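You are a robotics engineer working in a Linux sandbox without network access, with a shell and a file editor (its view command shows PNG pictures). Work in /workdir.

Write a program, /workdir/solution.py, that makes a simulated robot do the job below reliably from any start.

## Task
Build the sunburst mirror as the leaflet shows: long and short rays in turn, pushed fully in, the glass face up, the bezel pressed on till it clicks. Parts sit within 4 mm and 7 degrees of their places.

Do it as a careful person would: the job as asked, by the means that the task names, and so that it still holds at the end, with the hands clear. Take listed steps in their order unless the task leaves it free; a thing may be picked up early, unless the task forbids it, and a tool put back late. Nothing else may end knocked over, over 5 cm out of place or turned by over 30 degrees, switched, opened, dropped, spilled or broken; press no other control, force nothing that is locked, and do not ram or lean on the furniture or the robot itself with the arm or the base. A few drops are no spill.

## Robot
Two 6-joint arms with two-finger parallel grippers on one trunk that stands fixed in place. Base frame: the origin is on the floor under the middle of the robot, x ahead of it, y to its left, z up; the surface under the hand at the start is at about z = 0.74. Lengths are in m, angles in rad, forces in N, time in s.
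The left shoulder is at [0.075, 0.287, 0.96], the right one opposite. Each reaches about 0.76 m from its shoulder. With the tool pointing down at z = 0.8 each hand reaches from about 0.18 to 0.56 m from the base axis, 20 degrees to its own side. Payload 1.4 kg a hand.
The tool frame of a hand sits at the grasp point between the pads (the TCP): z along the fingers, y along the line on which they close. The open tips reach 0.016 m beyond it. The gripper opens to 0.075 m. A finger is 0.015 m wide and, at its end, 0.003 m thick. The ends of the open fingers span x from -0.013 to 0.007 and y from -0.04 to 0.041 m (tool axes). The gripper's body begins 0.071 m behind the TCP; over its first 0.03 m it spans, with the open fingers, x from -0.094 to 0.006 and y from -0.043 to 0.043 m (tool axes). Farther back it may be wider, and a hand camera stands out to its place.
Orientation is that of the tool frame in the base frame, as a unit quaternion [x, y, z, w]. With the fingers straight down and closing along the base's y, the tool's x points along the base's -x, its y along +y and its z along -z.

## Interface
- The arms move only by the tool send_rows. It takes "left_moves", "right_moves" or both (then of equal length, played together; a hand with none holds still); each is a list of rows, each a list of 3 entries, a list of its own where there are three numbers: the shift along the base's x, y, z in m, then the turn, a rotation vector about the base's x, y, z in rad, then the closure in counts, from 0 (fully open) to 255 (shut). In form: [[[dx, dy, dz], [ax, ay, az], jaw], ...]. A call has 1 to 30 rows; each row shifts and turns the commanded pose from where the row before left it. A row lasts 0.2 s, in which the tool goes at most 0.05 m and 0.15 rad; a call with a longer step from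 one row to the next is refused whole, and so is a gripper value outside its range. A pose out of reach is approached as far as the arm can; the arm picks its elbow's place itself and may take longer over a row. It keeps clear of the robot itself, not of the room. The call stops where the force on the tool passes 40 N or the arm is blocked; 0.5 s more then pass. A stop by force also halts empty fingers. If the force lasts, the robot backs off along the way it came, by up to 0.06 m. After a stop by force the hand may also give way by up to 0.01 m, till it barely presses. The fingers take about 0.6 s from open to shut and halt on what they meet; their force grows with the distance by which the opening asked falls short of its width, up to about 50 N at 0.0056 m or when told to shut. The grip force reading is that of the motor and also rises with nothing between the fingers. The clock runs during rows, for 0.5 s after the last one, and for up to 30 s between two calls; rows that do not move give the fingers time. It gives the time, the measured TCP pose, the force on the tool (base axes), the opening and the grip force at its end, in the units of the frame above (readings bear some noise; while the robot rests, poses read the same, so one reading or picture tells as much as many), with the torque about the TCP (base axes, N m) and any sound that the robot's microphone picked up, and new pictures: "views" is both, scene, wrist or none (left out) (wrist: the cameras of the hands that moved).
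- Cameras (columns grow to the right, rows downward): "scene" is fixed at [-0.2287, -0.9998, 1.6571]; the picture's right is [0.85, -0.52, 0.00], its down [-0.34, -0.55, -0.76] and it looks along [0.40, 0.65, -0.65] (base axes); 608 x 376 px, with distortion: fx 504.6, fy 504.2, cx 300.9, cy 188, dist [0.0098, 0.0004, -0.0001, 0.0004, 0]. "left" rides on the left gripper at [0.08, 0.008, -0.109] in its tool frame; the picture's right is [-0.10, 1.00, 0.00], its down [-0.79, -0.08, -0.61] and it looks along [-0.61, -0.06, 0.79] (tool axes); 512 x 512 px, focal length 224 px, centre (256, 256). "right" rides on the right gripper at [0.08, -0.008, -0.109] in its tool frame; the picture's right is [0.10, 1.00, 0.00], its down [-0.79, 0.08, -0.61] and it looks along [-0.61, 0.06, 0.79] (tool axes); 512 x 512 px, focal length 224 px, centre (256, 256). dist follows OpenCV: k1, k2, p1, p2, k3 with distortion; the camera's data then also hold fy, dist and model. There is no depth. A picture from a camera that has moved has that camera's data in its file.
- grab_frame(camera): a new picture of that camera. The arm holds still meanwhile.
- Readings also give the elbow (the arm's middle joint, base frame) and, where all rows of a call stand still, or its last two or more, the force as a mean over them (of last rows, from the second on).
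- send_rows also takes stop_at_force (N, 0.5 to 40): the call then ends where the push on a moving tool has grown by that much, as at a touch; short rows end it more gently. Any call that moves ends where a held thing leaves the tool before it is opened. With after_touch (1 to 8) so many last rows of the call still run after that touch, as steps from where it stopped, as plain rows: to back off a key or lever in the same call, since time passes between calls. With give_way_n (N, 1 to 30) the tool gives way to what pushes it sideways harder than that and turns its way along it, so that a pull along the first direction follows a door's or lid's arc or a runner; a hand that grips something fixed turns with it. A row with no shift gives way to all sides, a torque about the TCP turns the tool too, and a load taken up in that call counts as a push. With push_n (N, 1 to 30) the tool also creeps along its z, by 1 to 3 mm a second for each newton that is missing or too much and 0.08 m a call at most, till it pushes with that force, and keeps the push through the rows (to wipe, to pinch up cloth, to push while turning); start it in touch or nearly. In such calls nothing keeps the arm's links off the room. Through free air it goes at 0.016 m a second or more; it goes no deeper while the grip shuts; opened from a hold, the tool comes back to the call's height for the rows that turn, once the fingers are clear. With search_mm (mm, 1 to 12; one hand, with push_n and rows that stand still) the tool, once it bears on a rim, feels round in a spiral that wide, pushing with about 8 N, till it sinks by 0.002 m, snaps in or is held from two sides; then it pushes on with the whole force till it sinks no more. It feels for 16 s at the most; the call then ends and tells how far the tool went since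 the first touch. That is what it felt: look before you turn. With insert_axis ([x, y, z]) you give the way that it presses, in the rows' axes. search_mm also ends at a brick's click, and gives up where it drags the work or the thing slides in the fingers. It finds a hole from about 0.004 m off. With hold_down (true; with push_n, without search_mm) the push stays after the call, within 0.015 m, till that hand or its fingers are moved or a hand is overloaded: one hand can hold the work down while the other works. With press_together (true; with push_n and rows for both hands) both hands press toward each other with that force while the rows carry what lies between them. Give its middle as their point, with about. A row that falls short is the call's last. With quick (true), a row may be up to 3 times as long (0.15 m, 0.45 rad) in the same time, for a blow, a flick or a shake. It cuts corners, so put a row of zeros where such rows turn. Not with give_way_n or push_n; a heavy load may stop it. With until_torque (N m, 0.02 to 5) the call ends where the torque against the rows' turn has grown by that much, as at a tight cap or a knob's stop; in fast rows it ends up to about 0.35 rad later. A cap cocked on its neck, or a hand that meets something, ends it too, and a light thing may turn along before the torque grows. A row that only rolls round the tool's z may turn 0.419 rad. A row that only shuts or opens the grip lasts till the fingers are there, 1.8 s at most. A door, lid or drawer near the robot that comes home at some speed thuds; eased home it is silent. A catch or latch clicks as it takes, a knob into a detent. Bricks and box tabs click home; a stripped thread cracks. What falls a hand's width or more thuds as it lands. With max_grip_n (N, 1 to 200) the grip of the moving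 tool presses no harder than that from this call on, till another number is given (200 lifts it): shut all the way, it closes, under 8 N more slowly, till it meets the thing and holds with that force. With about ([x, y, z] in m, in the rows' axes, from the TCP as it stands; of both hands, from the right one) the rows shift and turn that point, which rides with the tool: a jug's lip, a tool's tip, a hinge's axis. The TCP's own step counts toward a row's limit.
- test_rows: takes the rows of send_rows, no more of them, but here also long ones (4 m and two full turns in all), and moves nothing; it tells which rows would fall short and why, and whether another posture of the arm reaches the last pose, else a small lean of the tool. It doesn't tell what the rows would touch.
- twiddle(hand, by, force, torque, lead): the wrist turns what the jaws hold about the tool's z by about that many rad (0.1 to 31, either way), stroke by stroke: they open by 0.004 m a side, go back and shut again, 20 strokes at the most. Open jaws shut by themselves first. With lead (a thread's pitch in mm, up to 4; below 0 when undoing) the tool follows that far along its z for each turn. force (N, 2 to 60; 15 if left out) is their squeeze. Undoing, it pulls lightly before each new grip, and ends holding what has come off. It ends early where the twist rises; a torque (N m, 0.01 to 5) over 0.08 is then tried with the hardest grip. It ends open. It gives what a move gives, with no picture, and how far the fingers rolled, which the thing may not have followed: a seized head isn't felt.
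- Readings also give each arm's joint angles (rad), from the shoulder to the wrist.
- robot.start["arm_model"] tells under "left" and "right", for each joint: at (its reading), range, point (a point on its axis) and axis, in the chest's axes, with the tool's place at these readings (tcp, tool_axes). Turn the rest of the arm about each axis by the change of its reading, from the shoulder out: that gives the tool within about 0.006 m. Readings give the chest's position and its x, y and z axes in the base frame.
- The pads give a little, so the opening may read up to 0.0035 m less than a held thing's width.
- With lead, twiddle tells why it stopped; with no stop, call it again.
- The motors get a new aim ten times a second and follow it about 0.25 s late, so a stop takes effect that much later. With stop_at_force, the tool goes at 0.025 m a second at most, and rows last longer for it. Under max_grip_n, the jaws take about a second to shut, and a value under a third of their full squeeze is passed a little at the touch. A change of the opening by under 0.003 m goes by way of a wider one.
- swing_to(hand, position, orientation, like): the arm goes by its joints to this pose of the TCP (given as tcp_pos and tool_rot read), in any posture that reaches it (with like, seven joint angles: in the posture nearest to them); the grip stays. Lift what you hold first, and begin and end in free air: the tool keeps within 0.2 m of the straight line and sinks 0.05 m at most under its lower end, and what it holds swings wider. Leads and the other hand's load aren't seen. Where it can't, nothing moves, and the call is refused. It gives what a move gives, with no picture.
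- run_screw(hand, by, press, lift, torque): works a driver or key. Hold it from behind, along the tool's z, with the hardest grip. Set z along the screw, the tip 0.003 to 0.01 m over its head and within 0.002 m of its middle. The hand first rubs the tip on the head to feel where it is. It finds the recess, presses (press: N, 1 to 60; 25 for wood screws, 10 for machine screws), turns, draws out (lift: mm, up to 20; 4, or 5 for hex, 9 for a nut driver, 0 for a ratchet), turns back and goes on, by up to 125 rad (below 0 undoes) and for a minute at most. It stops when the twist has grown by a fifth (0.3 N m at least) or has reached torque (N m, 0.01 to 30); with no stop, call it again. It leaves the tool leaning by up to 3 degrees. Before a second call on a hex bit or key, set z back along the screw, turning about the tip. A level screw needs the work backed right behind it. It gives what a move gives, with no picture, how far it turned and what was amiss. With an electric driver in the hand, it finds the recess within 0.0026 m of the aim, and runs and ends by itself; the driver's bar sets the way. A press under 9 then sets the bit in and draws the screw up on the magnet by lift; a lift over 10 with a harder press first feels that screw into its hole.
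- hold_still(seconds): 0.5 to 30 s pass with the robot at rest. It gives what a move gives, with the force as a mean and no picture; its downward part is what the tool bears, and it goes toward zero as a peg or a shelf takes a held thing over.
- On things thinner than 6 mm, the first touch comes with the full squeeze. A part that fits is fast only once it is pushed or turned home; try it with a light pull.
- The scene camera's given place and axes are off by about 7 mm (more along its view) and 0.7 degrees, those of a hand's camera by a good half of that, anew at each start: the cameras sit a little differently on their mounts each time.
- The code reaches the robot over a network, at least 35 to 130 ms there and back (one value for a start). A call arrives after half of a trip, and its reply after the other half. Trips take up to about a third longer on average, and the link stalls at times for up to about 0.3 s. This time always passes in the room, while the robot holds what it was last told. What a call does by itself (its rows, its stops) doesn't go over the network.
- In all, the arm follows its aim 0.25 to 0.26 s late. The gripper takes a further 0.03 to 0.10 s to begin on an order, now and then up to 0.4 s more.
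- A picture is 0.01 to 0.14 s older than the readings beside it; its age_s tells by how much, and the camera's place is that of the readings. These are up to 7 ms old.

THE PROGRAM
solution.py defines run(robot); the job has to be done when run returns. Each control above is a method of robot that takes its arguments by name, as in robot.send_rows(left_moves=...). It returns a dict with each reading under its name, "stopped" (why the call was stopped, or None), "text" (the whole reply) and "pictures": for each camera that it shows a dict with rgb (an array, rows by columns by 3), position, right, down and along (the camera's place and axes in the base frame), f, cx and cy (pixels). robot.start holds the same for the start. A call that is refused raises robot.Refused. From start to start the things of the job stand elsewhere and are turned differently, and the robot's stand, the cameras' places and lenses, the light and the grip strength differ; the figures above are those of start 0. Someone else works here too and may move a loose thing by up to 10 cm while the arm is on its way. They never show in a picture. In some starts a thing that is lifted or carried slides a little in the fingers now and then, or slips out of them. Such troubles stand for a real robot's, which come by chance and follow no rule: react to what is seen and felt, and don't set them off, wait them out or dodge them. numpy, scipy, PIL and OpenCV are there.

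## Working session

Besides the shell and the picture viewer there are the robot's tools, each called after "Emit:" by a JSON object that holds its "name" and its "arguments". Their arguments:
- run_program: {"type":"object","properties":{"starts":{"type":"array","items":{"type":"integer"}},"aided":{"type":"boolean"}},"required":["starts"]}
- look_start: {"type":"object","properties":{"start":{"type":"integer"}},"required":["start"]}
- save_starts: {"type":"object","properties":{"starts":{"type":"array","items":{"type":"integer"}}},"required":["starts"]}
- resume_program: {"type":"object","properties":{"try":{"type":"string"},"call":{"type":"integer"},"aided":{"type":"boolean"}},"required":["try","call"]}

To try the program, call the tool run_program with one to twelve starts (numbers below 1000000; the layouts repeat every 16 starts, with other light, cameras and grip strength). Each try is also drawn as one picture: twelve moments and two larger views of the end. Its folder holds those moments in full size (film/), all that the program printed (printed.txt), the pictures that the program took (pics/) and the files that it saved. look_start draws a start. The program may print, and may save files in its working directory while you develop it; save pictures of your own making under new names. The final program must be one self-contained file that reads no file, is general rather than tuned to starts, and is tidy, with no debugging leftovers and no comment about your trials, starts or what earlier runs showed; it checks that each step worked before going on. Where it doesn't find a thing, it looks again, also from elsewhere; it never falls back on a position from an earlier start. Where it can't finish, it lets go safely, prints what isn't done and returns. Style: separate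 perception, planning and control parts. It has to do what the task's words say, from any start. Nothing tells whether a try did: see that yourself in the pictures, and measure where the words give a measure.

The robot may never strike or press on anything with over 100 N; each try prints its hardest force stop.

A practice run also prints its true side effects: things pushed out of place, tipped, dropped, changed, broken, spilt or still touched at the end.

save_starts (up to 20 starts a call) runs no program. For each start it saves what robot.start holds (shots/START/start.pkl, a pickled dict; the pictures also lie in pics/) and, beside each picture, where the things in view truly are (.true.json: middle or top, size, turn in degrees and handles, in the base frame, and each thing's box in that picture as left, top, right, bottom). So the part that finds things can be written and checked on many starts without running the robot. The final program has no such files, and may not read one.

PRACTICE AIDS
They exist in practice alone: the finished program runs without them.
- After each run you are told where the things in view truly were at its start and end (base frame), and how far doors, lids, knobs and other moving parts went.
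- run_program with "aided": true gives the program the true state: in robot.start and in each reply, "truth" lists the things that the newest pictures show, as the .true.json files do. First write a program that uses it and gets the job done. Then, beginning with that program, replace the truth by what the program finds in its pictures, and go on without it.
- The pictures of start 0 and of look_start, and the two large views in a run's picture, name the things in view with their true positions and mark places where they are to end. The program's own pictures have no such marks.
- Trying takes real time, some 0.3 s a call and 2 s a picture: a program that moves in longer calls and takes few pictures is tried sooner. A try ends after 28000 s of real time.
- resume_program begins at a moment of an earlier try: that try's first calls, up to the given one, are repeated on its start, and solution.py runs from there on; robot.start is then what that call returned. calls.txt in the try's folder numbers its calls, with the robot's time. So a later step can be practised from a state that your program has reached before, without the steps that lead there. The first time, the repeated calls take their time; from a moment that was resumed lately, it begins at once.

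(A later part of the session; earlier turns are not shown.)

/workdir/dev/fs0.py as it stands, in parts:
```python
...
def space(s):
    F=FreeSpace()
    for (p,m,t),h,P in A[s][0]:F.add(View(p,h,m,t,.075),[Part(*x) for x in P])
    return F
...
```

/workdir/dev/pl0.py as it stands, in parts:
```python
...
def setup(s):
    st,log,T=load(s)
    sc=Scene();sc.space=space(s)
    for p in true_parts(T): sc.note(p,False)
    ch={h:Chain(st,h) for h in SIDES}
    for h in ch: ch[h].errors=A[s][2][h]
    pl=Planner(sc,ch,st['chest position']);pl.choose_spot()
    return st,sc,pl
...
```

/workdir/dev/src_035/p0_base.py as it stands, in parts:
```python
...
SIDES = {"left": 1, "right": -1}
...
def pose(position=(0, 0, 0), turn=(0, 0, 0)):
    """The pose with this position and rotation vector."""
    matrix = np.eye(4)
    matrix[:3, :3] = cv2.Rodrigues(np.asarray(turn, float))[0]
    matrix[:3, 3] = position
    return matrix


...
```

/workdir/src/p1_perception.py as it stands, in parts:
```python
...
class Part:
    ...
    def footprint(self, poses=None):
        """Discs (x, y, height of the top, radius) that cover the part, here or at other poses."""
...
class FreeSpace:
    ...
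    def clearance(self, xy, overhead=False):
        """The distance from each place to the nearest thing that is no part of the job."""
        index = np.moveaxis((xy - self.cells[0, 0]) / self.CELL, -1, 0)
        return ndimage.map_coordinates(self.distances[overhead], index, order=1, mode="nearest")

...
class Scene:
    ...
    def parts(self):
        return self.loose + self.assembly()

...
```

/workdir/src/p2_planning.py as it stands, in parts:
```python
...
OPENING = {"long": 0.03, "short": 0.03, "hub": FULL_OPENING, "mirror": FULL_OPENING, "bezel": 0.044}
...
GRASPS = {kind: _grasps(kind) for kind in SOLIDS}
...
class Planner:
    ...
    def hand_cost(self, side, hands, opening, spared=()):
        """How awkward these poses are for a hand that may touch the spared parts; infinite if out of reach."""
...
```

```bash
cd /workdir; sed -n 260,520p src/p4_job.py
```

```text
    def search(self, kind):
        """Looks around if parts have gone missing. Returns those of this kind that are not yet fitted."""
        def wanted():
            return [part for part in self.scene.parts() if part.kind == kind and part not in self.scene.fitted.values()]

        self.given_up = min(self.given_up, self.scene.missing())
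        if self.scene.missing() > self.given_up or not wanted():
            self.look_around()
        if not wanted():
            raise Failure(f"no {NAMES[kind]} can be found")
        return wanted()

    def study_hub(self):
        """Finds the sockets from the side and learns the grain, by which they are known from above."""
        hands, hub = self.hands, self.search("hub")[0]
        last = None
        for aside, height, lean in ((0.155, 0.14, 0.68), (0.135, 0.155, 0.55), (0.18, 0.14, 0.7), (0.16, 0.17, 0.5)):
            views = [viewpoint(hub.xy, azimuth, aside, height, lean, hands.arm.mount) for azimuth in np.arange(-1.6, 1.7, 0.2)]
            side, hand = self.planner.best_pose(views, FULL_OPENING)
            hands.use(side)
            hands.travel(hand, FULL_OPENING)
            hands.find(hub)
            turn, plainness = socket_turn(hands.view, hub)
            if plainness > 0.04:
                if last is not None and abs(turn) < 0.02:
                    self.scene.place_hub(hub.pose @ pose(turn=(0, 0, turn / 2)))
                    self.scene.grain.learn(hands.view, hub)
                    return
                turn += SOCKET_STEP * round((self.scene.grain.axis(hands.view, hub) - turn) / SOCKET_STEP)
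                self.scene.place_hub(hub.pose @ pose(turn=(0, 0, turn)))
                last = turn
        raise Failure("the sockets of the hub cannot be made out")

    def clear_work_area(self):
        for _ in range(2 * SOCKETS):
            if not self.planner.in_the_way():
                return
            self.persist(self.park_one)

    def park_one(self):
        for part in self.planner.in_the_way()[:1]:
            self.hands.park(part)

    def fit_rays(self):
        """Fills the empty sockets, the long rays first."""
        for _ in range(3):
            for kind in sorted(ray_kind(number) for number in range(SOCKETS) if number not in self.scene.fitted):
                self.persist(self.fit_ray, kind)
            self.home_rays((0.0015, 0.0023, 0.003))
            if len(self.scene.rays()) == SOCKETS:
                return
        raise Failure("the rays do not stay in")

    def fit_ray(self, kind):
        hands, scene, planner = self.hands, self.scene, self.planner
        self.search(kind)
        self.clear_work_area()
        ray = planner.next_ray(self.search(kind), hands.arm.side)
        side = self.feeding_side(ray)
        number = self.present_socket(kind, side)
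        hands.take(ray, planner.move(ray, {side: ([lane(scene.socket(number))], [0])}))
        hands.carry_over(lane(scene.socket(number)))
        for heights in self.FEELING_HEIGHTS:
            self.lay_in_lane(ray, number)
            self.grip_level(ray)
            if any(self.enter_socket(ray, number, height) for height in heights) and self.push_home(ray, number):
                hands.release()
                return scene.attach(ray, number)
        self.lay_in_lane(ray, number)
        raise Failure("a ray does not find its socket")

    def feeding_side(self, ray):
        """The arm that is to feed a ray. One that is awkward to take straight to a lane is first laid nearer."""
        move = self.planner.feeding_move(ray, self.hands.arm.side)
        if move.cost > 1.5 and move.cost >= 1 + self.planner.parking_move(ray).cost:
            self.hands.park(ray)
            move = self.planner.feeding_move(ray, self.hands.arm.side)
        return move.side or self.hands.arm.side

    def present_socket(self, kind, side):
        """Turns an empty socket to an arm's lane and returns its number."""
        for _ in range(5):
            number, turn = self.planner.next_socket(kind, side)
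            if abs(turn) < np.radians(9) and length(self.scene.hub.xy - self.planner.spot) < 0.014:
                return number
            self.hands.slide_hub(np.clip(turn, -1.7, 1.7), side)
        raise Failure("the hub does not follow the hand")

    def check_lane(self, ray, number):
        miss = twist_between(ray.pose, lane(self.scene.socket(number)))
        if length(miss[:2]) > 0.025 or abs(miss[5]) > 0.25:
            raise Failure("the hub has moved")

    def lay_in_lane(self, ray, number):
        self.check_lane(ray, number)
        self.hands.set_down(lane(self.scene.socket(number)))

    def grip_level(self, ray):
        """Takes a ray anew as it lies in the lane, so that the table gives its height and level."""
        hands, arm = self.hands, self.hands.arm
        miss = twist_between(arm.hand, ray.pose @ RAY_GRIP)
        if length(miss[:3]) > 0.005 or length(miss[3:]) > 0.06:
            hands.reach(ray, RAY_GRIP)
        hands.grip(ray)
        hands.find(self.scene.hub)
        ray.pose = Part.lying(ray.kind, ray.xy, ray.yaw).pose
        hands.view.fit([ray])
        arm.in_hand = inverse(arm.hand) @ ray.pose

    def enter_socket(self, ray, number, height):
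        """Lifts the held ray and feels up the hub's side with its tenon. Returns whether that slips in."""
        hands, scene, arm = self.hands, self.scene, self.hands.arm
        self.check_lane(ray, number)
        end, start = pose((-TENON, 0, 0)), socket_in_hub(number) @ pose((0.004, 0, height), (0, -0.01, 0))
        arm.move(scene.hub.pose @ start @ inverse(arm.in_hand @ end), speed=0.03)
        hands.line_up(end, start, (0.0035, 0.001, 0.0008, 0.04, 0.025, 0.025))
        socket = scene.socket(number)
        for path in feeling_paths(height):
            arm.feel(arm.in_hand @ end, transform(socket, path))
            hands.find(scene.hub, afresh=False)
            if scene.gap(ray, number) < TENON - 0.0035:
                return True
        return False

    def push_in(self, number, height=0.0):
        """Pushes the held ray in until its shoulder shoves the hub along."""
        arm = self.hands.arm
        arm.move(self.scene.socket(number) @ pose((-0.005, 0, height)) @ inverse(arm.in_hand), speed=0.025, free=False)

    def push_home(self, ray, number):
        """Pushes until the held ray is seen to be home. Returns whether it got there."""
        for height in (0, -0.0008, 0.0008):
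            self.push_in(number, height)
            self.hands.find(self.scene.hub, afresh=False)
            if not self.HOME < self.scene.gap(ray, number) < 0.012:
                break
        return self.scene.gap(ray, number) < self.NEARLY_HOME

    def home_rays(self, allowed_gaps):
        """Pushes in again the rays that have worked loose, round by round, until none is seen to stand off."""
        self.checked = False
        for allowed in allowed_gaps:
            standing_off = [number for number, gap in self.persist(self.inspect_rays).items() if gap > allowed]
            if not standing_off:
                self.checked = True
                return
            for number in sorted(standing_off, key=lambda number: -self.hands.arm.sign * self.scene.socket(number)[1, 3]):
                with suppress(Failure):
                    self.reseat_ray(number)
                self.hands.let_go()

    def inspect_rays(self):
        """Measures from above how far each ray stands off its socket."""
        hands, scene = self.hands, self.scene
        gaps = {number: [] for number in scene.rays()}
        first, second = sorted(SIDES, key=lambda side: side != hands.arm.side)
        stations = []
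        for side in (first, first, second, second, second, first):
            points = [scene.fitted[number].point for number in scene.rays() if len(gaps[number]) < 2]
            if not points:
                break
            stations.append(self.planner.overlook(side, hands.use(side).mount, points, stations))
            hands.travel(stations[-1], FULL_OPENING)
            hands.find(scene.hub)
            for number, gap in scene.measure_rays(hands.view).items():
                gaps[number].append(gap)
        return {number: np.median(gaps[number] or [np.inf]) for number in scene.rays()}

    def reseat_ray(self, number):
        ray, hands = self.scene.fitted[number], self.hands
        offers = {side: ([self.scene.socket(number)], [0.3 * (side != hands.arm.side)]) for side in SIDES}
        hands.take(ray, self.planner.move(ray, offers))
        self.push_in(number)
        hands.release()
        self.scene.attach(ray, number)

    def stack(self, kind, heights):
        """Fetches a round part and lowers it on to the middle of the hub, lining it up at these heights."""
        hands, scene = self.hands, self.scene
        part = self.search(kind)[-1]
        seats = [level_pose(scene.hub.xy, HUB_TOP, part.yaw + turn) for turn in np.arange(-3, 3, 0.5)]
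        move = self.planner.move(part, dict.fromkeys(SIDES, (seats, np.zeros(len(seats)))))
        hands.take(part, move)
        hands.carry_over(move.target)
        arm, tolerance = hands.arm, (0.0007, 0.0007, 0.0012, 0.025, 0.025, 0.06)
        seat = pose((0, 0, HUB_TOP), (0, 0, yaw_of(move.target) - scene.hub.yaw))
        arm.move(scene.hub.pose @ raised(seat, heights[0] + 0.002) @ inverse(arm.in_hand), speed=0.04)
        for height in heights:
            hands.line_up(np.eye(4), raised(seat, height), tolerance)
        arm.trim(arm.in_hand, scene.hub.pose @ raised(seat, 0.001), tolerance)
        hands.release(0.006)
        scene.attach(part, kind)

    def fit_mirror(self):
        if "mirror" not in self.scene.fitted:
            self.stack("mirror", [0.006])
        self.settle_mirror()

    def settle_mirror(self):
        """Jogs the mirror between loose fingers, two ways, so that it drops from the collar's rim into it."""
        hands, hub, mirror = self.hands, self.scene.hub, self.scene.fitted["mirror"]
        arm = hands.arm
        azimuth = np.arctan2(*(hub.xy - arm.chain.shoulder)[::-1])
        for turn in (-0.8, 0.8):
            hands.reach(mirror, pose((0, 0, 0.006), (0, 0, azimuth + turn - mirror.yaw)))
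            arm.set_jaws(2 * MIRROR_RADIUS + 0.003)
            middle = level_pose(hub.xy, HUB_TOP + 0.006, azimuth + turn)
            arm.move(*[middle @ pose((0, aside, 0)) for aside in (0.006, -0.006, 0)], speed=0.02, free=False)
            arm.set_jaws(FULL_OPENING)

    def fit_bezel(self):
        """Puts the bezel on and presses it. If it does not click, it comes off again and the mirror is settled anew."""
        if "bezel" not in self.scene.fitted:
            for arm in self.hands.arms.values():
                arm.heard = ""
            self.stack("bezel", [0.018, 0.008])
        self.clicked = any(self.press_bezel(turn) for turn in (-0.7, 0.8))
        if not self.clicked:
            self.hands.park(self.scene.fitted["bezel"])
            self.settle_mirror()
            raise Failure("the bezel does not click")

    def press_bezel(self, turn):
        """Presses on two sides of the bezel, harder and harder. Returns whether it has clicked."""
        hands, hub, arm = self.hands, self.scene.hub, self.hands.arm
        yaw = np.arctan2(*(hub.xy - arm.chain.shoulder)[::-1]) + turn * arm.sign
        hands.travel(level_pose(hub.xy, self.planner.hover, yaw), 0.066)
        hands.find(hub)
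        top = level_pose(hub.xy, HUB_TOP + BEZEL_TOP, yaw)
        arm.move(raised(top, 0.012), top, speed=0.04, free=False)
        for force in (8, 15, 22, 29):
            arm.follow([arm.angles], force=(0, 0, -force))
            if hands.heard_click():
                break
        arm.move(raised(arm.hand, 0.04), speed=0.05)
        return hands.heard_click()

    def undone(self):
        rays = SOCKETS - len(self.scene.rays())
        steps = {f"fitting {rays} of the rays": rays, "checking that the rays are fully in": not self.checked,
                 "laying the mirror in": "mirror" not in self.scene.fitted, "pressing the bezel on": not self.clicked}
        return [step for step, open_ in steps.items() if open_]


def run(robot):
    builder = Builder(robot)
    try:
        builder.build()
    except (Failure, robot.Refused) as failure:
        print(f"Stopped: {failure}.")
    for step in (builder.hands.let_go, builder.hands.rest):
        with suppress(Failure, robot.Refused):
            step()
    print("Not done: " + "; ".join(builder.undone()) + "." if builder.undone() else "The sunburst mirror is built.")
```

```bash
cd /workdir; cat dev/wrap.py dev/mk.py dev/ed.py dev/pl0.py; cat dev/f dev/l
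```

```text
# ---------------------------------------------------------------- development logging
import pickle as _pk, io as _io, traceback as _tb, time as _time, zlib as _z, base64 as _b64
_KIND={'mirror hub':'hub','long gold ray':'long','short teal ray':'short','round mirror':'mirror','gold bezel':'bezel'}
class _D: real=[0,0]; n=0; t=0; truth=[]; depth=0; lines=[]; snaps=[]; B=None; last=None; hub=None; big={}; widths={}
def _log(*a): _D.lines.append('%4d %5.0f '%(_D.n,_D.t)+' '*_D.depth+' '.join(str(x) for x in a))
def _mm(v,d=1): return '['+' '.join('%.*f'%(d,x*1000) for x in np.ravel(v))+']'
class _Proxy:
    def __init__(s,r): s.r=r; s.start=r.start; s.Refused=r.Refused
    def __getattr__(s,k):
        def call(**kw):
            if _D.n>_LIMIT: raise RuntimeError('call limit')
            t0=_time.time(); r=getattr(s.r,k)(**kw); _D.real[bool(r.get('pictures'))]+=_time.time()-t0; _D.n+=1; _D.t=r.get('time_s',_D.t)
            if r.get('pictures'): _D.truth=r.get('truth') or []
            if r.get('heard'): _log('HEARD',r['heard'])
            if r.get('stopped'): _log('STOPPED',r['stopped'])
            return r
        return call
class _P(_pk.Pickler):
    deep=False
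    def persistent_id(s,o):
        if isinstance(o,type) and globals().get(o.__name__) is o and o.__module__==Part.__module__: return 'C'+o.__name__
        if isinstance(o,_Proxy): return 'robot'
        if isinstance(o,View) or (isinstance(o,dict) and 'scene' in o and 'left' in o): return 'none'
        if not s.deep and isinstance(o,(FreeSpace,Grain)): _D.big[type(o).__name__]=o; return 'B'+type(o).__name__
def _dumps(o,deep=False):
    b=_io.BytesIO();p=_P(b,4);p.deep=deep;p.dump(o);return b.getvalue()
def _loads(b,robot=None,big=None):
    u=_pk.Unpickler(_io.BytesIO(b))
    class U(_pk.Unpickler):
        def persistent_load(s,k): return robot if k=='robot' else None if k=='none' else globals()[k[1:]] if k[0]=='C' else big[k[1:]]
    return U(_io.BytesIO(b)).load()
def _show(a):
    if isinstance(a,Part): return '%s@%s/%.0f'%(a.kind,_mm(a.xy,0),np.degrees(a.yaw))
    if isinstance(a,Move): return '%s c%.1f %s ->%s/%.0f'%(a.side,a.cost,_show(a.grasp),_mm(a.target[:2,3],0),np.degrees(yaw_of(a.target))) if a.side else 'none'
    if isinstance(a,np.ndarray) and a.shape==(4,4): return _mm(a[:3,3],0)+str(np.degrees(Rotation.from_matrix(a[:3,:3]).as_euler('ZXY')).round().astype(int))
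    if isinstance(a,dict): return _mm(list(a.values()))
    if isinstance(a,float): return '%.3f'%a
    return getattr(a,'__name__',str(a))
def _trace(cls,*names):
    for name in names:
        def make(f,name):
            def g(self,*a,**k):
                if cls is Builder: _D.snaps.append((name,_D.n,_dumps(_D.B),None,None))
                _log(name,*map(_show,a)); _D.depth+=1
                try:
                    r=f(self,*a,**k)
                    if r is not None and name not in('search','carry_over'): _log('=',_show(r))
                    return r
                except Failure as e:
                    if e is not _D.last: _log('FAILURE',e,'w=%.1f'%(_D.B.hands.arm.width*1000)); _D.last=e
                    raise
                finally: _D.depth-=1
            g.__name__=name
            return g
        if hasattr(cls,name): setattr(cls,name,make(getattr(cls,name),name))
def _true(p,gate=.04):
    c=[t for t in _D.truth if _KIND.get(t['name'])==p.kind and 'centre' in t and length(t['centre'][:2]-p.xy)<gate]
    return min(c,key=lambda t:length(t['centre'][:2]-p.xy)) if c else None
def _install():
    _trace(Builder,*[n for n in vars(Builder) if callable(getattr(Builder,n)) and n not in('__init__','persist','undone','build','park_one','clear_work_area','feeding_side')])
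    _trace(Hands,*[n for n in vars(Hands) if callable(getattr(Hands,n)) and n[0]!='_' and n not in('use','rise','travel','look','find','release','grip','line_up','heard_click')])
    look,trim,picture=Hands.look,Arm.trim,Arm.picture
    def picture2(self):
        p=picture(self); keep=self.reply; self.reply={k:v for k,v in keep.items() if k not in('pictures','text','truth')}
        for a in _D.B.hands.arms.values(): a.reply={k:v for k,v in a.reply.items() if k not in('pictures','text','truth')}
        _D.snaps.append(('look',_D.n,_dumps(_D.B),_D.truth,getattr(_D,'args',None))); return p
    def look2(self,*a,**k):
        _D.args=(a,k); ih=self.arm.in_hand; t=_time.process_time(); hub=self.scene.hub; before=hub.pose if hub else None
        seen=look(self,*a,**k); arm=self.arm; hub=self.scene.hub; o=arm.offset
        s='look %s z%.1f off(%.1f %.1f %.1f) w%.1f n%d'%(arm.side[0],(arm.hand[2,3]-TABLE_Z)*1e3,o[2]*1e3,*np.degrees(o[3:5]),arm.width*1e3,len([p for p in seen if p in self.scene.loose]))
        if self.scene.missing() or len(self.scene.parts())!=15: s+=' PARTS%d'%len(self.scene.parts())
        th=_true(hub,.2) if hub else None
        if hub in seen and before is not None:
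            s+=' hubmove%s/%.1f'%(_mm(hub.xy-before[:2,3]),np.degrees(wrap(hub.yaw-yaw_of(before))))
            if th: s+=' err%s/%.1f'%(_mm(hub.xy-th['centre'][:2],0),np.degrees(wrap(hub.yaw-np.radians(th['yaw']),np.pi)))
        if arm.held:
            p=arm.held; tp=_true(p)
            s+=' sup%.2f slid%s'%(p.support,_mm((inverse(ih)@arm.in_hand)[:3,3]))
            if hub in seen and length(p.xy-hub.xy)<.16:
                if p.kind in BLADE:
                    n=int(round(wrap(np.arctan2(*(p.xy-hub.xy)[::-1])-hub.yaw)/SOCKET_STEP))%12
                    rel=inverse(self.scene.socket(n))@p.pose; s+=' end%s%s'%(_mm(transform(rel,(-TENON,0,0))),_mm(np.degrees(Rotation.from_matrix(rel[:3,:3]).as_rotvec())/1e3))
                    if tp and th: s+=' gap%.1f/T%.1f'%(rel[0,3]*1e3,(length(np.subtract(tp['centre'],th['centre'])[:2])-HUB_RADIUS-(BLADE[p.kind]-TENON)/2)*1e3)
                else:
                    s+=' rel%s'%_mm(p.xy-hub.xy)
                    if tp and th: s+='/T%s'%_mm(np.subtract(tp['centre'],th['centre'])[:2],0)
            if tp: s+=' heldz%.1f/T%.0f tilt%.0f'%((p.centre[2]-TABLE_Z)*1e3,(tp['centre'][2]-TABLE_Z-(0 if p.kind in BLADE else tp['size'][2]/2))*1e3,tp['tilt'])
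        _log(s); return seen
    def trim2(self,held,goal,tol):
        n=_D.n; r=trim(self,held,goal,tol); m=np.kron(np.eye(2),goal[:3,:3].T)@twist_between(self.hand@held,goal)
        _log('trim x%d'%(_D.n-n),_mm(m[:3]),_mm(np.degrees(m[3:])/1e3)); return r
    Hands.look,Arm.trim,Arm.picture=look2,trim2,picture2
    init=Builder.__init__
    def init2(self,robot):
        _D.B=self
        if _RESUME:
            n,b,big=_pk.loads(_z.decompress(_b64.b85decode(_RESUME))); _D.n=n
            self.__dict__.update(_loads(b,robot,_loads(big)).__dict__)
            Builder.survey=Builder.study_hub=lambda s:None
        else: init(self,robot)
    Builder.__init__=init2
_run=run
def run(robot):
    _install()
    try: _run(_Proxy(robot))
    except Exception as e: print('limit' if 'call limit' in str(e) else _tb.format_exc()[-900:])
    finally:
        open('log.txt','w').write('\n'.join(_D.lines)+'\n'); _pk.dump((_D.snaps,_dumps(_D.big,True)),open('snaps.pkl','wb'))
        print('real',np.round(_D.real),'calls',_D.n,'failures',sum('FAILURE' in l for l in _D.lines))
_LIMIT=1500
_RESUME=None
"""python3 dev/mk.py [limit] [run call] -> solution.py with logging"""
import sys,glob,pickle,zlib,base64
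s=''.join(open(f).read() for f in sorted(glob.glob('/workdir/src/p*.py')))+open('/workdir/dev/wrap.py').read()
if sys.argv[1:]: s+='_LIMIT=%s\n'%sys.argv[1]
if sys.argv[2:]:
    snaps,big=pickle.load(open('/workdir/runs/%s/snaps.pkl'%sys.argv[2],'rb'))
    n=int(sys.argv[3]);b=[x for x in snaps if x[1]==n and x[0]!='look'][0][2]
    s+='_RESUME=%r\n'%base64.b85encode(zlib.compress(pickle.dumps((n,b,big))))
open('/workdir/solution.py','w').write(s);compile(s,'s','exec')
import glob
def rep(old,new):
    hits=[(f,open(f).read()) for f in sorted(glob.glob('/workdir/src/p*.py'))]
    hits=[(f,s) for f,s in hits if old in s]
    assert len(hits)==1 and hits[0][1].count(old)==1,(len(hits),old[:80])
    open(hits[0][0],'w').write(hits[0][1].replace(old,new))
def between(a,b,new):
    """replace from a (inclusive) up to b (exclusive)"""
    hits=[(f,open(f).read()) for f in sorted(glob.glob('/workdir/src/p*.py'))]
    hits=[(f,s) for f,s in hits if a in s]
    assert len(hits)==1 and hits[0][1].count(a)==1,(len(hits),a)
    f,s=hits[0];i=s.index(a);j=s.index(b,i+len(a)) if b else len(s)
    open(f,'w').write(s[:i]+new+s[j:])
from fs0 import *
def setup(s):
    st,log,T=load(s)
    sc=Scene();sc.space=space(s)
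    for p in true_parts(T): sc.note(p,False)
    ch={h:Chain(st,h) for h in SIDES}
    for h in ch: ch[h].errors=A[s][2][h]
    pl=Planner(sc,ch,st['chest position']);pl.choose_spot()
    return st,sc,pl
def desc(pl,p,m):
    e=np.degrees(Rotation.from_matrix(m.grasp[:3,:3]).as_euler('ZXY')).round()
    return '%s%s%.1f'%(m.side[0].upper(),p.kind[0],m.cost)+('(r%d,p%d)'%tuple(e[1:]) if abs(e[1:]).max()>13 else '')
if __name__!="__main__": sys.argv=["",]; range16=[]
else: range16=range(16)
ims=[]
for s in (map(int,sys.argv[1:]) if sys.argv[1:] else range16):
    st,sc,pl=setup(s);t=time.time();out=[]
    im=pic(s,sc.space)
    try:
        while pl.in_the_way():
            p=pl.in_the_way()[0];pk=pl.parking(p);m=pl.move(p,dict.fromkeys(SIDES,pk));out.append(desc(pl,p,m));p.pose=m.target
            for d in p.footprint():cv2.circle(im,px(d),int(d[3]*280),(255,0,0))
            if len(out)>20:break
        out.append('|');side='right'
        for kind in ['long']*6+['short']*6:
            ray=min([p for p in sc.loose if p.kind==kind],key=lambda r:length(r.xy-pl.spot-(0,.2*SIDES[side])))
            m=pl.feeding_move(ray,side)
            if m.cost>1.5 and m.cost>=1+pl.parking_move(ray).cost: m=pl.parking_move(ray);out.append("PARK"+desc(pl,ray,m));ray.pose=m.target
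            side=pl.feeding_move(ray,side).side
            n,turn=pl.next_socket(kind,side)
            while abs(turn)>.15 or length(sc.hub.xy-pl.spot)>.014:
                tg=level_pose(pl.spot,0,sc.hub.yaw+np.clip(turn,-1.7,1.7));m=pl.move(sc.hub,{h:([tg],[h!=side]) for h in SIDES})
                if not sc.fitted: out.append(desc(pl,sc.hub,m))
                sc.place_hub(tg);n,turn=pl.next_socket(kind,side)
            m=pl.move(ray,{side:([lane(sc.socket(n))],[0])});out.append(desc(pl,ray,m));ray.pose=sc.socket(n);sc.attach(ray,n)
        for kind in ('mirror','bezel'):
            p=[p for p in sc.loose if p.kind==kind][0]
            seats=[level_pose(sc.hub.xy,HUB_TOP,p.yaw+t_) for t_ in np.arange(-3,3,.5)]
            m=pl.move(p,dict.fromkeys(SIDES,(seats,np.zeros(len(seats)))));out.append(desc(pl,p,m)+str(pl.way_out(p)));p.pose=m.target;sc.attach(p,kind)
    except Failure as e: out.append('FAIL '+str(e))
    cv2.circle(im,px(pl.spot),int(.15*280),(255,0,255));ims.append(im)
    print(s,pl.spot,'front %.3f'%sc.space.front,'%.0fs'%(time.time()-t),' '.join(out))
if ims: sheet(ims,4)
#!/bin/bash
for d in /workdir/runs/$1*; do echo "== $(basename $d) enter $(grep -c enter_socket $d/log.txt) miss $(grep -c '= False' $d/log.txt) reseat $(grep -c reseat_ray $d/log.txt) around $(grep -c look_around $d/log.txt)"; grep "FAILURE\|STOPPED\|HEARD\|INJECT" $d/log.txt | sed 's/  */ /g; s/^ //; s/FAILURE \(the \)\?//; s/ as it should be//; s/is not where it was/gone/' | cut -d' ' -f1,3- | cut -c1-70 | head -${2:-9} | paste -sd'|'; done
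#!/bin/bash
r=$1; shift
for s in "$@"; do IFS=: read a b c <<<"$s"; echo "== $a"; awk -v b=$b -v c=$c '$1>=b && $1<=c' /workdir/runs/${r}_start$a/log.txt | grep -v "search \|check_lane\| reach \|present_socket\| = [0-9]*$\|recover$" | sed 's/  */ /g; s/^ //' | cut -d' ' -f1,3- | cut -c1-${W:-130}; done
```

```bash
cd /workdir; cat dev/rl.py dev/st.py dev/t5.py; ls runs | tail -14; df -h . | tail -1
```

```text
"""python3 rl.py run cols scale x0,y0,x1,y1 calls...  (suffix m: masks, r: raw)"""
exec(open('/workdir/dev/lib.py').read()); exec(open('/workdir/dev/wrap.py').read())
import json,functools
@functools.lru_cache(None)
def rundata(run):
    d=sorted(glob.glob('/workdir/runs/%s*'%run))[0] if not glob.glob('/workdir/runs/'+run) else '/workdir/runs/'+run
    snaps,big=pickle.load(open(d+'/snaps.pkl','rb'));L=[s for s in snaps if s[0]=='look']
    F=sorted([f for f in glob.glob(d+'/pics/*.png') if '/000_' not in f and 'scene' not in f],key=lambda f:int(f.split('/')[-1].split('_')[0]))
    F=F[-len(L):]
    return {s[1]:(s,f) for s,f in zip(L,F)},big
def snap(run,call):
    L,big=rundata(run);s,f=L[call];B=_loads(s[2],None,_loads(big));j=json.load(open(f[:-3]+'json'))
    p=dict(rgb=cv2.imread(f)[...,::-1].copy(),f=j['f'],cx=j['cx'],cy=j['cy']);B.hands.arm.picture=lambda:p
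    return B,s[3],s[4],p
def redo(run,call):
    B,T,args,p=snap(run,call)
    try: seen=B.hands.look(*args[0],**args[1])
    except Failure as e: print(call,e);seen=[]
    return B,T,seen,p
__all__=[k for k in globals() if not k.startswith('__')]
if __name__=='__main__':
    run,cols,sc=sys.argv[1],int(sys.argv[2]),float(sys.argv[3]);c=(np.array(list(map(int,sys.argv[4].split(','))))*sc).astype(int);ims=[]
    for a in sys.argv[5:]:
        if ':' in a: run,a=a.split(':')
        n=int(a.rstrip('mr'))
        if a[-1]=='r': im=cv2.resize(snap(run,n)[3]['rgb'][...,::-1],None,fx=sc,fy=sc,interpolation=cv2.INTER_CUBIC)
        else:
            B,T,seen,p=redo(run,n);v=B.hands.view
            im=cv2.resize(masks(v,512),None,fx=sc,fy=sc,interpolation=0) if a[-1]=='m' else draw(v,B.scene.parts(),sc,512,False)
        im=im[c[1]:c[3],c[0]:c[2]].copy();cv2.putText(im,a,(3,14),0,.5,(0,0,255),1);ims.append(im)
    sheet(ims,cols)
"""python3 st.py run:call ... arm state at builder snapshots"""
from rl import *
for a in sys.argv[1:]:
    run,n=a.split(':');n=int(n)
    snaps,big=pickle.load(open(glob.glob('/workdir/runs/%s*'%run)[0]+'/snaps.pkl','rb'))
    s=[x for x in snaps if x[1]==n][0];B=_loads(s[2],None,_loads(big));arm=B.hands.arm
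    print(a,s[0],_show(arm.hand),'angles',arm.angles,'aim-angles',(arm.aim-arm.angles)*1e3,'F',arm.reply[arm.side+'_contact_force'],'T',arm.reply[arm.side+'_torque'],'front/back',B.scene.space.front,B.scene.space.back)
print(arm.chain.low,arm.chain.high)
from rl import *
run,n=sys.argv[1].split(':');B,T,args,p=snap(run,int(n));arm=B.hands.arm;arm.adopt(arm.chain.forward(arm.angles));v=arm.view();eye=v.camera[:3,3];print(_show(arm.hand),eye)
for kind in sys.argv[2:]:
  for rim in _blobs(v,kind):
    G=(_ray_guesses if kind in BLADE else _disc_guesses)(v,kind,rim)
    pts=v.ground(rim,.006);print(kind,rim.mean(0),np.ptp(pts,axis=0)*1e3,len(G))
    for g in G:
        d=length(g.centre-eye);v.fit([g], SLIDING + (0, 0, 0.002, 0, 0, 0), reaches=(8, 4, 2));print('   ',_show(g),'d%.2f sup%.2f shown%.2f table%.2f'%(d,g.support,g.shown,v.on_table(g)))
035_start61
035_start62
036_start64
036_start66
036_start67
036_start68
036_start70
036_start73
036_start74
036_start75
036_start76
036_start77
036_start78
036_start79
/dev/vda        252G  5.5G   76G   7% /
```

View /workdir/start0/pics/000_scene.png

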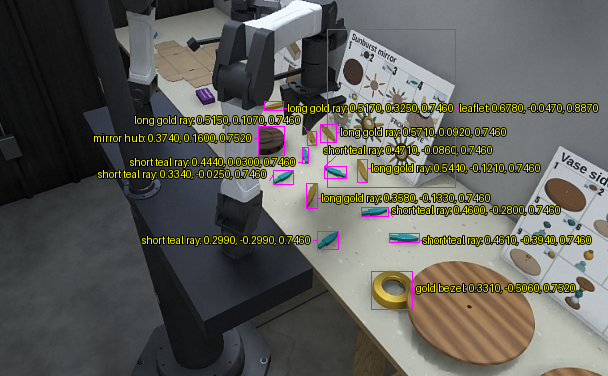

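```bash
cd /workdir; ls runs/036_start75 runs/036_start75/film; dev/f 036 12; cd dev; time python3 pl0.py
```

```text
runs/036_start75:
calls.txt
film
film.png
log.txt
pics
printed.txt
snaps.pkl
solution.py

runs/036_start75/film:
00_0s.png
01_51s.png
02_91s.png
03_149s.png
04_236s.png
05_330s.png
06_512s.png
07_669s.png
08_826s.png
09_1021s.png
10_1199s.png
11_1441s.png
== 036_start64 enter 12 miss 0 reseat 7 around 0
569 long ray gone w=49.7|582 short ray gone w=50.0|605 short ray gone w=50.0|689 HEARD snap|712 short ray gone w=50.0
== 036_start66 enter 12 miss 0 reseat 0 around 0
638 HEARD snap
== 036_start67 enter 12 miss 0 reseat 8 around 0
574 long ray gone w=50.2|587 short ray gone w=50.2|589 long ray gone w=50.2|591 long ray gone w=50.2|682 HEARD snap|705 short ray gone w=49.8
== 036_start68 enter 12 miss 0 reseat 0 around 0
587 HEARD snap
== 036_start70 enter 12 miss 0 reseat 3 around 0
130 long ray gone w=50.0|583 short ray gone w=50.0|595 short ray gone w=49.6|684 HEARD snap
== 036_start73 enter 0 miss 0 reseat 0 around 0
63 long ray is not in the fingers w=0.0|67 no arm can move the long ray w=74.6|69 no arm can move the long ray w=74.6|71 no arm can move the long ray w=74.6|73 no arm can move the long ray w=74.6|75 no arm can move the long ray w=74.6|77 no arm can move the long ray w=74.6|79 no arm can move the long ray w=74.6|81 no arm can move the long ray w=74.6|83 no arm can move the long ray w=74.6|85 no arm can move the long ray w=74.6|87 no arm can move the long ray w=74.6
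== 036_start74 enter 9 miss 0 reseat 0 around 6
444 short ray gone w=49.9|445 an arm cannot reach [0.441, -0.297, 0.836] w=75.0|446 an arm cannot reach [0.441, -0.297, 0.836] w=75.0|447 an arm cannot reach [0.441, -0.297, 0.836] w=75.0|448 an arm cannot reach [0.441, -0.297, 0.836] w=75.0|449 an arm cannot reach [0.441, -0.297, 0.836] w=75.0|450 an arm cannot reach [0.441, -0.297, 0.836] w=75.0
== 036_start75 enter 12 miss 0 reseat 0 around 1
502 short ray is not in the fingers w=0.0|511 short ray is not in the fingers w=0.0|522 short ray is not in the fingers w=0.0|629 hub gone w=22.4|710 HEARD snap
== 036_start76 enter 12 miss 0 reseat 0 around 8
335 an arm cannot reach [0.496, 0.603, 0.793] w=16.0|347 an arm cannot reach [0.488, 0.594, 0.839] w=16.4|591 hub is not in the fingers w=0.0|650 mirror gone w=75.1|760 no mirror can be found w=75.1|816 no mirror can be found w=75.1|872 no mirror can be found w=75.1|928 no mirror can be found w=75.1|984 no mirror can be found w=75.1|1040 no mirror can be found w=75.1
== 036_start77 enter 20 miss 8 reseat 1 around 0
104 STOPPED stopped in row 5 (left hand): the held thing left the tool|105 left arm stopped: stopped in row 5 (left hand): the held thing lef|115 hub is not in the fingers w=0.0|124 hub is not in the fingers w=0.0|607 hub is not in the fingers w=0.0|618 hub is not in the fingers w=0.0|829 long ray gone w=49.6|920 HEARD snap
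== 036_start78 enter 11 miss 0 reseat 0 around 0
523 an arm cannot reach [0.434, -0.114, 0.794] w=28.3|523 an arm cannot reach [0.434, -0.114, 0.794] w=28.3|523 an arm cannot reach [0.434, -0.114, 0.794] w=28.3|523 an arm cannot reach [0.434, -0.114, 0.794] w=28.3|523 an arm cannot reach [0.434, -0.114, 0.794] w=28.3|523 an arm cannot reach [0.434, -0.114, 0.794] w=28.3|523 an arm cannot reach [0.434, -0.114, 0.794] w=28.3|523 an arm cannot reach [0.434, -0.114, 0.794] w=28.3|523 an arm cannot reach [0.434, -0.114, 0.794] w=28.3
== 036_start79 enter 13 miss 1 reseat 0 around 1
672 hub gone w=20.4|771 HEARD snap
0 [0.37 0.  ] front 0.215 4s Ll1.1 Rs0.6 Rl0.6 Ls1.1 Rs1.0 | Lh1.0 Rl0.4 Rl2.7(r0,p-35) Ll6.2 Ll0.4 Ll0.1 Ll1.1(r0,p-35) Ls0.1 Rs0.1 Rs0.1 Rs0.1 Rs0.1 Rs0.1 Lm0.0[0. 0.] Rb0.1[-0.02  0.06]
1 [0.36 0.  ] front 0.170 4s Ls1.7(r0,p-35) Ll1.3 Rs0.4 Rs0.5 | Lh0.0 Ll0.2 Ll0.2 Ll0.4 Ll0.2 Ll1.2 Ll0.6 Ls0.2 Rs0.4 Rs0.2 Rs0.1 Rs0.5 Rs0.4 Lm0.1[0. 0.] Rb0.1[-0.06  0.02]
2 [0.37 0.  ] front 0.220 3s Rs0.9 Ll0.6 Rs0.8 | Lh1.0 Rl1.5 Ll0.4 Ll0.1 Ll0.1 Ll0.5 Ll1.0(r0,p-24) Ls1.0 Ls0.8(r0,p-35) Rs0.4 Rs0.4 Rs0.1 Rs0.7 Lm0.0[0. 0.] Rb0.2[-0.06  0.02]
3 [0.36 0.  ] front 0.170 4s Ls0.5 Ls1.6(r0,p-35) Ll1.0 Ll0.8 Lm1.6 | Lh0.0 Ll0.6(r0,p-24) Ll0.2 Ll0.5(r0,p24) Ll0.4 Ll0.2 Ll0.3 Ls0.4 Rs0.2 Rs0.4 Rs0.1 Rs0.1 Rs2.4(r0,p-35) Lm0.0[0. 0.] Rb0.0[0. 0.]
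4 [0.37 0.  ] front 0.215 4s Ls1.2 Ls0.9 Rl1.1 | Lh1.0 Rl0.1 Ll0.2 Ll0.2 Ll0.4 Ll3.2(r10,p-24) Ll0.2 Ls0.1 Ls0.1 Rs3.8(r-10,p-35) Rs0.3 Rs1.0 Rs1.2 Lm0.0[ 0.01 -0.01] Rb0.0[0. 0.]
5 [0.37 0.  ] front 0.225 3s Rl0.5 Rs0.4 Ll0.5 Rs1.4 Ls0.9 | Lh1.7 Rl0.1 Ll0.1 Ll0.1 Ll0.3 Ll0.2 Ll0.4 Ls0.1 Rs0.1 Rs0.4 Rs0.5 Rs0.9(r0,p-24) Rs4.2(r0,p-35) Lm0.9[-0.02  0.  ] Rb0.0[0.01 0.01]
6 [0.36 0.  ] front 0.175 4s Rb0.1 Rs0.3 Rl2.5(r0,p-35) Ll0.6 Rs1.1 Rs1.3(r0,p24) Ls1.4 | Lh0.0 Ll0.1 Ll0.2 Ll0.5(r0,p24) Ll0.4 Ll0.1 Ll0.2 Ls0.4 Rs0.5 Rs0.1 Rs0.1 Rs0.1 Rs2.7(r-10,p-35) Lm0.0[0. 0.] Rb0.0[0. 0.]
7 [0.36 0.  ] front 0.165 4s Rs0.3 Ll0.7 Rs1.1 Ll0.9 Rl1.5 | Rh0.4 Rl0.3 Ll0.6(r0,p-24) Ll0.4 Ll0.2 Ll0.1 Ll0.4 Rs0.6 Rs0.1 Rs0.1 Rs0.1 Rs0.5 Rs0.7 Lm0.9[-0.01  0.01] Rb0.0[-0.01  0.01]
8 [0.37 0.  ] front 0.225 3s Ll2.5 Ll0.8 Rs0.3 Rs1.9 | Lh0.0 Ll0.1 Ll0.1 Ll0.9(r0,p-24) Ll0.1 Ll0.4 Ll0.4 Ls0.4 Rs0.7 Rs0.1 Rs0.4 Rs0.1 Rs0.6(r0,p-24) Lm0.0[0. 0.] Rb0.0[-0.02  0.04]
9 [0.32 0.  ] front 0.120 4s Rs0.5 Ll0.7(r0,p24) Ll5.4(r-20,p0) Rl1.3 | Rh0.2 Rl0.1 Ll0.2 Ll0.9(r0,p-24) Ll0.3 PARKLl5.5(r30,p24) Ll0.3 Ll0.6(r0,p-24) Rs1.1(r0,p24) Rs0.2 Rs0.3 Rs0.2 Rs0.5 Rs1.1(r0,p-24) Lm0.0[0. 0.] Rb0.0[0.   0.04]
10 [0.41 0.  ] front 0.275 3s Ll0.2 Ls3.5(r-20,p0) Rs0.2 Rs1.1(r0,p-24) Rs1.2 | Lh0.0 Ll0.1 Ll0.3 Ll0.5 Ll1.5(r0,p-24) Ll0.9 Ll1.1(r0,p-35) Ls0.1 Rs0.1 Rs0.1 Rs0.1 Rs0.5 Rs1.3 Lm0.0[0. 0.] Rb0.0[0. 0.]
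11 [0.36 0.  ] front 0.185 4s Ll0.2 Rs0.7 Ll0.9 Ll0.8 | Lh0.0 Ll0.3 Ll0.1 Ll0.1 Ll0.4 Ll1.3(r0,p24) Ll0.1 Rs0.4 Rs0.4 Rs0.2 Rs0.1 Rs1.8(r0,p24) Rs6.7(r-30,p12) Lm0.0[0. 0.] Rb0.0[0. 0.]
12 [0.41 0.  ] front 0.275 3s Rs1.9(r0,p-35) Rs1.0 Ls0.8 Ls1.0 | Lh1.5 Ll0.6(r0,p-24) Ll0.1 Ll0.2 Ll0.9(r0,p-24) Ll1.2 Ll0.9 Ls0.4 Ls0.1 Rs0.4 Rs0.2 Rs0.1 PARKRs3.6(r-20,p-24) Rs0.2 Lm8.0(r0,p-35)[-0.04  0.04] Rb0.0[0. 0.]
13 [0.41 0.  ] front 0.280 3s Ll0.7 Rs0.5 Rs0.4 Ll0.6 Rs1.3 | Lh1.5 Ll0.1 Ll0.6 Ll0.4 Ll1.4(r0,p-35) Ll0.2 Ll0.6(r0,p-24) Rs0.4 Rs0.1 Rs0.4 Rs0.4 Rs0.9 Rs0.4 Lm0.1[0. 0.] Rb0.8[-0.01  0.02]
14 [0.36 0.  ] front 0.165 3s Ll1.1(r0,p-24) Ll1.1 Rb1.3 Ll1.5 | Rh1.7 Ll0.2 Ll0.3 Ll0.8 Ll0.4 Ll0.8 Ll0.5 Rs0.1 Rs0.4 Rs0.1 Rs0.1 Rs1.0(r0,p24) Rs2.3(r0,p24) Lm0.0[0. 0.] Rb0.0[0. 0.]
15 [0.4 0. ] front 0.265 4s Rs1.4(r0,p-24) Rs0.5 Rs0.9 Ls0.8 | PARKLl6.0(r20,p0) Lh0.3 Ll0.1 Ll0.1 Ll0.1 Ll0.4 PARKLl9.2(r20,p0) Ll0.1 Ll0.7 Ls0.2 Rs0.4 Rs0.4 Rs0.1 Rs0.1 Rs0.7 Lm0.4[-0.01  0.01] Rb0.0[0. 0.]
real	1m3.431s
user	1m3.186s
sys	0m0.416s
```

```bash
cd /workdir; cp -r src dev/src_036; dev/l 036 73:50:68; grep -h "take " runs/03[3-6]*/log.txt | sed 's/  */ /g' | awk '{print}' | grep -E "\[ ?-?[0-9]+ +-?(10|20|30) +-?[0-9]+\]" | cut -c1-120 | head -40; cd dev; cat > aw.py <<'E'
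from pl0 import *
for s in (4,5,6,9,10,11,12,14,15,0):
    st,sc,pl=setup(s)
    for p in sc.loose:
        G,c=GRASPS[p.kind];best=[]
        for side in SIDES:
            t=c+pl.hand_cost(side,p.pose@G,OPENING[p.kind],[q for q in sc.parts()]);best.append((t.min(),side,G[t.argmin()]))
        b=min(best,key=lambda b:b[0]);e=np.degrees(Rotation.from_matrix(b[2][:3,:3]).as_euler('ZXY')).round()
        if b[0]>1.3: print(s,p.kind,(p.xy*1e3).round(),round(np.degrees(p.yaw)),b[1],'%.1f'%b[0],e,'clear %.0f/%.0f'%(sc.space.clearance(p.footprint()[:,:2]).min()*1e3,sc.space.clearance(p.footprint()[:,:2],True).min()*1e3),'chest',st['chest position'][2])
E
python3 aw.py
```

```text
== 73
52 look l z53.2 off(-1.1 -0.0 -0.3) w16.1 n3 hubmove[-2.5 0.0]/0.2 err[-6 5]/0.7 sup0.95 slid[-2.1 0.3 0.1] heldz54.0/T55 tilt1
52 set_down [266 202 746][-4 0 0]
55 park long@[186 -24]/-75
55 take long@[186 -24]/-75 left c7.6 [38 0 -2][ 0 -20 12] ->[287 333]/15
58 look l z54.5 off(-1.3 0.1 0.3) w50.2 n2 hubmove[0.3 1.4]/-0.1 err[-6 6]/0.6
60 trim x1 [1.1 -1.9 0.1] [0.1 0.0 -0.5]
63 FAILURE the long ray is not in the fingers as it should be w=0.0
63 let_go
67 look l z104.2 off(-1.2 0.1 0.2) w74.6 n3 hubmove[-0.4 -2.0]/-0.3 err[-7 4]/0.3
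67 park long@[174 -25]/-69
67 take long@[174 -25]/-69 none
67 FAILURE no arm can move the long ray w=74.6
67 let_go
 150 334 take long@[558 92]/-98 left c3.1 [9 0 -2][180 -10 24] ->[417 83]/58
 486 991 take short@[687 -285]/165 right c4.4 [25 0 -2][180 10 -35] ->[415 -86]/-62
 55 120 take long@[187 -24]/-75 left c7.4 [38 0 -2][ 0 -20 12] ->[272 333]/15
 64 135 take long@[185 -25]/-75 right c8.5 [38 0 -2][180 20 -24] ->[448 -272]/-165
 246 488 take long@[186 341]/27 left c7.6 [38 0 -2][ 0 10 24] ->[373 91]/62
 545 1064 take short@[238 -151]/143 right c2.5 [18 0 -2][ 0 10 -24] ->[373 -82]/-63
 831 1650 take long@[222 92]/-135 left c22.2 [38 0 -2][180 10 24] ->[324 380]/180
 844 1675 take long@[219 93]/-135 left c23.4 [9 0 -2][ 0 -10 -24] ->[315 -200]/-45
 498 1071 take short@[661 -205]/86 right c4.1 [9 0 -2][ 0 -20 -24] ->[485 -339]/-4
 217 424 take long@[626 234]/-100 left c5.4 [25 0 -3][ 0 20 0] ->[462 245]/-10
 261 510 take long@[617 110]/-112 left c5.1 [38 0 -3][ 0 20 0] ->[463 211]/-22
 176 372 take long@[558 93]/-98 left c3.1 [18 0 -2][ 0 10 -24] ->[416 88]/58
 211 414 take long@[561 294]/105 left c2.5 [18 0 -3][ 0 -10 0] ->[413 88]/62
 312 599 take short@[550 -11]/70 right c2.8 [9 0 -2][ 0 -10 -35] ->[412 -85]/-58
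 476 915 take short@[577 -222]/90 right c1.2 [18 0 -3][ 0 -10 -12] ->[412 -82]/-62
 120 250 take short@[252 -62]/13 right c3.3 [25 0 -3][ 0 10 12] ->[287 -266]/-77
 416 826 take long@[265 219]/9 left c4.0 [18 0 -2][ 0 -20 24] ->[405 85]/61
 494 983 take short@[225 -157]/-97 left c1.3 [9 0 -3][ 0 -10 -12] ->[407 85]/61
 637 1260 take short@[592 -213]/79 right c2.1 [9 0 -2][ 0 -10 -24] ->[404 -82]/-62
 30 73 take long@[543 83]/-117 left c2.5 [38 0 -3][ 0 10 12] ->[400 233]/-27
 55 121 take long@[188 -23]/-75 left c6.9 [38 0 -2][ 0 -20 12] ->[272 333]/15
 63 134 take long@[184 -25]/-75 right c8.6 [38 0 -2][180 20 -24] ->[448 -273]/-165
 243 489 take long@[186 343]/27 left c7.0 [38 0 -2][ 0 10 24] ->[368 90]/63
 42 95 take short@[575 45]/83 left c3.6 [18 0 -3][ 0 -20 0] ->[343 191]/38
 521 1036 take short@[588 -240]/85 right c1.3 [18 0 -3][ 0 -10 0] ->[457 -85]/-62
 453 898 take short@[517 -175]/83 right c2.5 [18 0 -3][ 0 -10 -12] ->[403 -86]/-61
 464 918 take short@[252 -466]/156 right c5.0 [18 0 -2][180 -20 12] ->[403 -86]/-61
 524 1047 take short@[518 -178]/83 right c3.0 [18 0 -3][180 10 0] ->[410 -85]/-62
 537 1073 take short@[517 -178]/83 right c3.5 [18 0 -3][ 0 -10 0] ->[409 -84]/-62
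 549 1096 take short@[517 -178]/83 right c3.8 [9 0 -2][180 10 24] ->[409 -85]/-62
 561 1121 take short@[518 -178]/83 right c3.9 [18 0 -2][ 0 -10 -35] ->[410 -85]/-62
 573 1145 take short@[517 -178]/83 right c4.2 [18 0 -3][180 10 0] ->[409 -85]/-62
 515 1010 take short@[237 -442]/-21 right c4.2 [25 0 -2][ 0 -20 12] ->[407 -83]/-63
 180 396 take long@[559 94]/-98 left c3.2 [9 0 -3][ 0 10 -12] ->[416 83]/56
 271 572 take long@[551 -82]/-76 right c1.3 [18 0 -3][ 0 10 12] ->[411 -81]/-63
 703 1476 take short@[283 7]/177 right c6.1 [18 0 -3][180 -10 0] ->[300 6]/176
 217 437 take long@[561 296]/105 left c2.7 [9 0 -2][180 10 -24] ->[409 86]/62
 322 641 take short@[550 -9]/69 right c2.8 [9 0 -2][ 0 -10 -35] ->[413 -87]/-59
 428 856 take short@[314 -396]/-20 right c1.1 [18 0 -3][ 0 -10 -12] ->[412 -83]/-62
 472 941 take short@[578 -222]/90 right c1.2 [18 0 -3][ 0 -10 -12] ->[412 -83]/-62
4 short [562. -10.] 69 right 3.6 [ -0. -10. -35.] clear 37/-18 chest 0.96
4 long [572. 293.] 105 left 3.0 [180.  10. -24.] clear 29/-10 chest 0.96
5 short [ 682. -286.] 165 right 4.0 [180.   0. -35.] clear 30/-53 chest 0.9599
6 short [ 594. -209.] 76 right 2.6 [ -0. -10. -35.] clear 35/-5 chest 0.9601
9 long [193. -26.] -76 left 4.0 [ -0. -20.   0.] clear 291/255 chest 0.96
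9 long [199. 335.] 27 left 5.1 [-0. 30. 24.] clear 110/70 chest 0.96
10 short [575.  43.] 84 left 2.3 [ -0. -20.   0.] clear 72/19 chest 0.9599
10 long [566. 184.] -174 left 1.3 [180.   0. -24.] clear 36/-27 chest 0.9599
11 short [ 505. -172.] 83 right 1.7 [ -0.   0. -35.] clear 51/17 chest 0.9599
11 short [ 242. -456.] 154 right 6.6 [180. -30.  12.] clear 32/12 chest 0.9599
12 short [ 655. -201.] 85 right 2.8 [  0. -20. -24.] clear 87/12 chest 0.9599
12 mirror [565. 528.] -150 left 8.0 [165.   0. -35.] clear -33/-34 chest 0.9599
14 short [ 245. -436.] -21 right 2.2 [-0.  0. 24.] clear 90/47 chest 0.96
15 long [633. 229.] -96 left 8.6 [-0. 20.  0.] clear 30/-48 chest 0.96
15 long [626. 108.] -113 left 5.2 [-0. 20.  0.] clear 34/-38 chest 0.96
0 long [571.  92.] -98 left 4.9 [-0. 20.  0.] clear 28/-22 chest 0.9599
0 long [ 544. -121.] -114 right 2.5 [180.   0. -35.] clear 38/-9 chest 0.9599
```

```bash
cd /workdir; sed -n 60,66p runs/036_start73/calls.txt | cut -c1-400; cd dev; python3 st.py 036_start73:63; python3 rl.py 036_start73 2 1.2 0,0,512,512 58 67
```

```text
60 134.4 s send_rows
61 136.0 s send_rows
62 136.8 s swing_to
63 137.9 s send_rows
64 139.1 s send_rows
65 141.1 s send_rows
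66 142.8 s send_rows
036_start73:63 recover [194 -37 756][-75 -20  11] angles [ 1.12  0.98  1.29  1.02  1.25 -0.26] aim-angles [  0.  12.   7. -11.   0.   0.] F [0.6, -1.5, 1.4] T [0.02, 0.03, -0.03] front/back 0.115 0.5
[-2.58 -1.54  0.03 -1.54  0.03 -2.06] [3.02 2.06 3.05 1.54 3.11 2.06]
```

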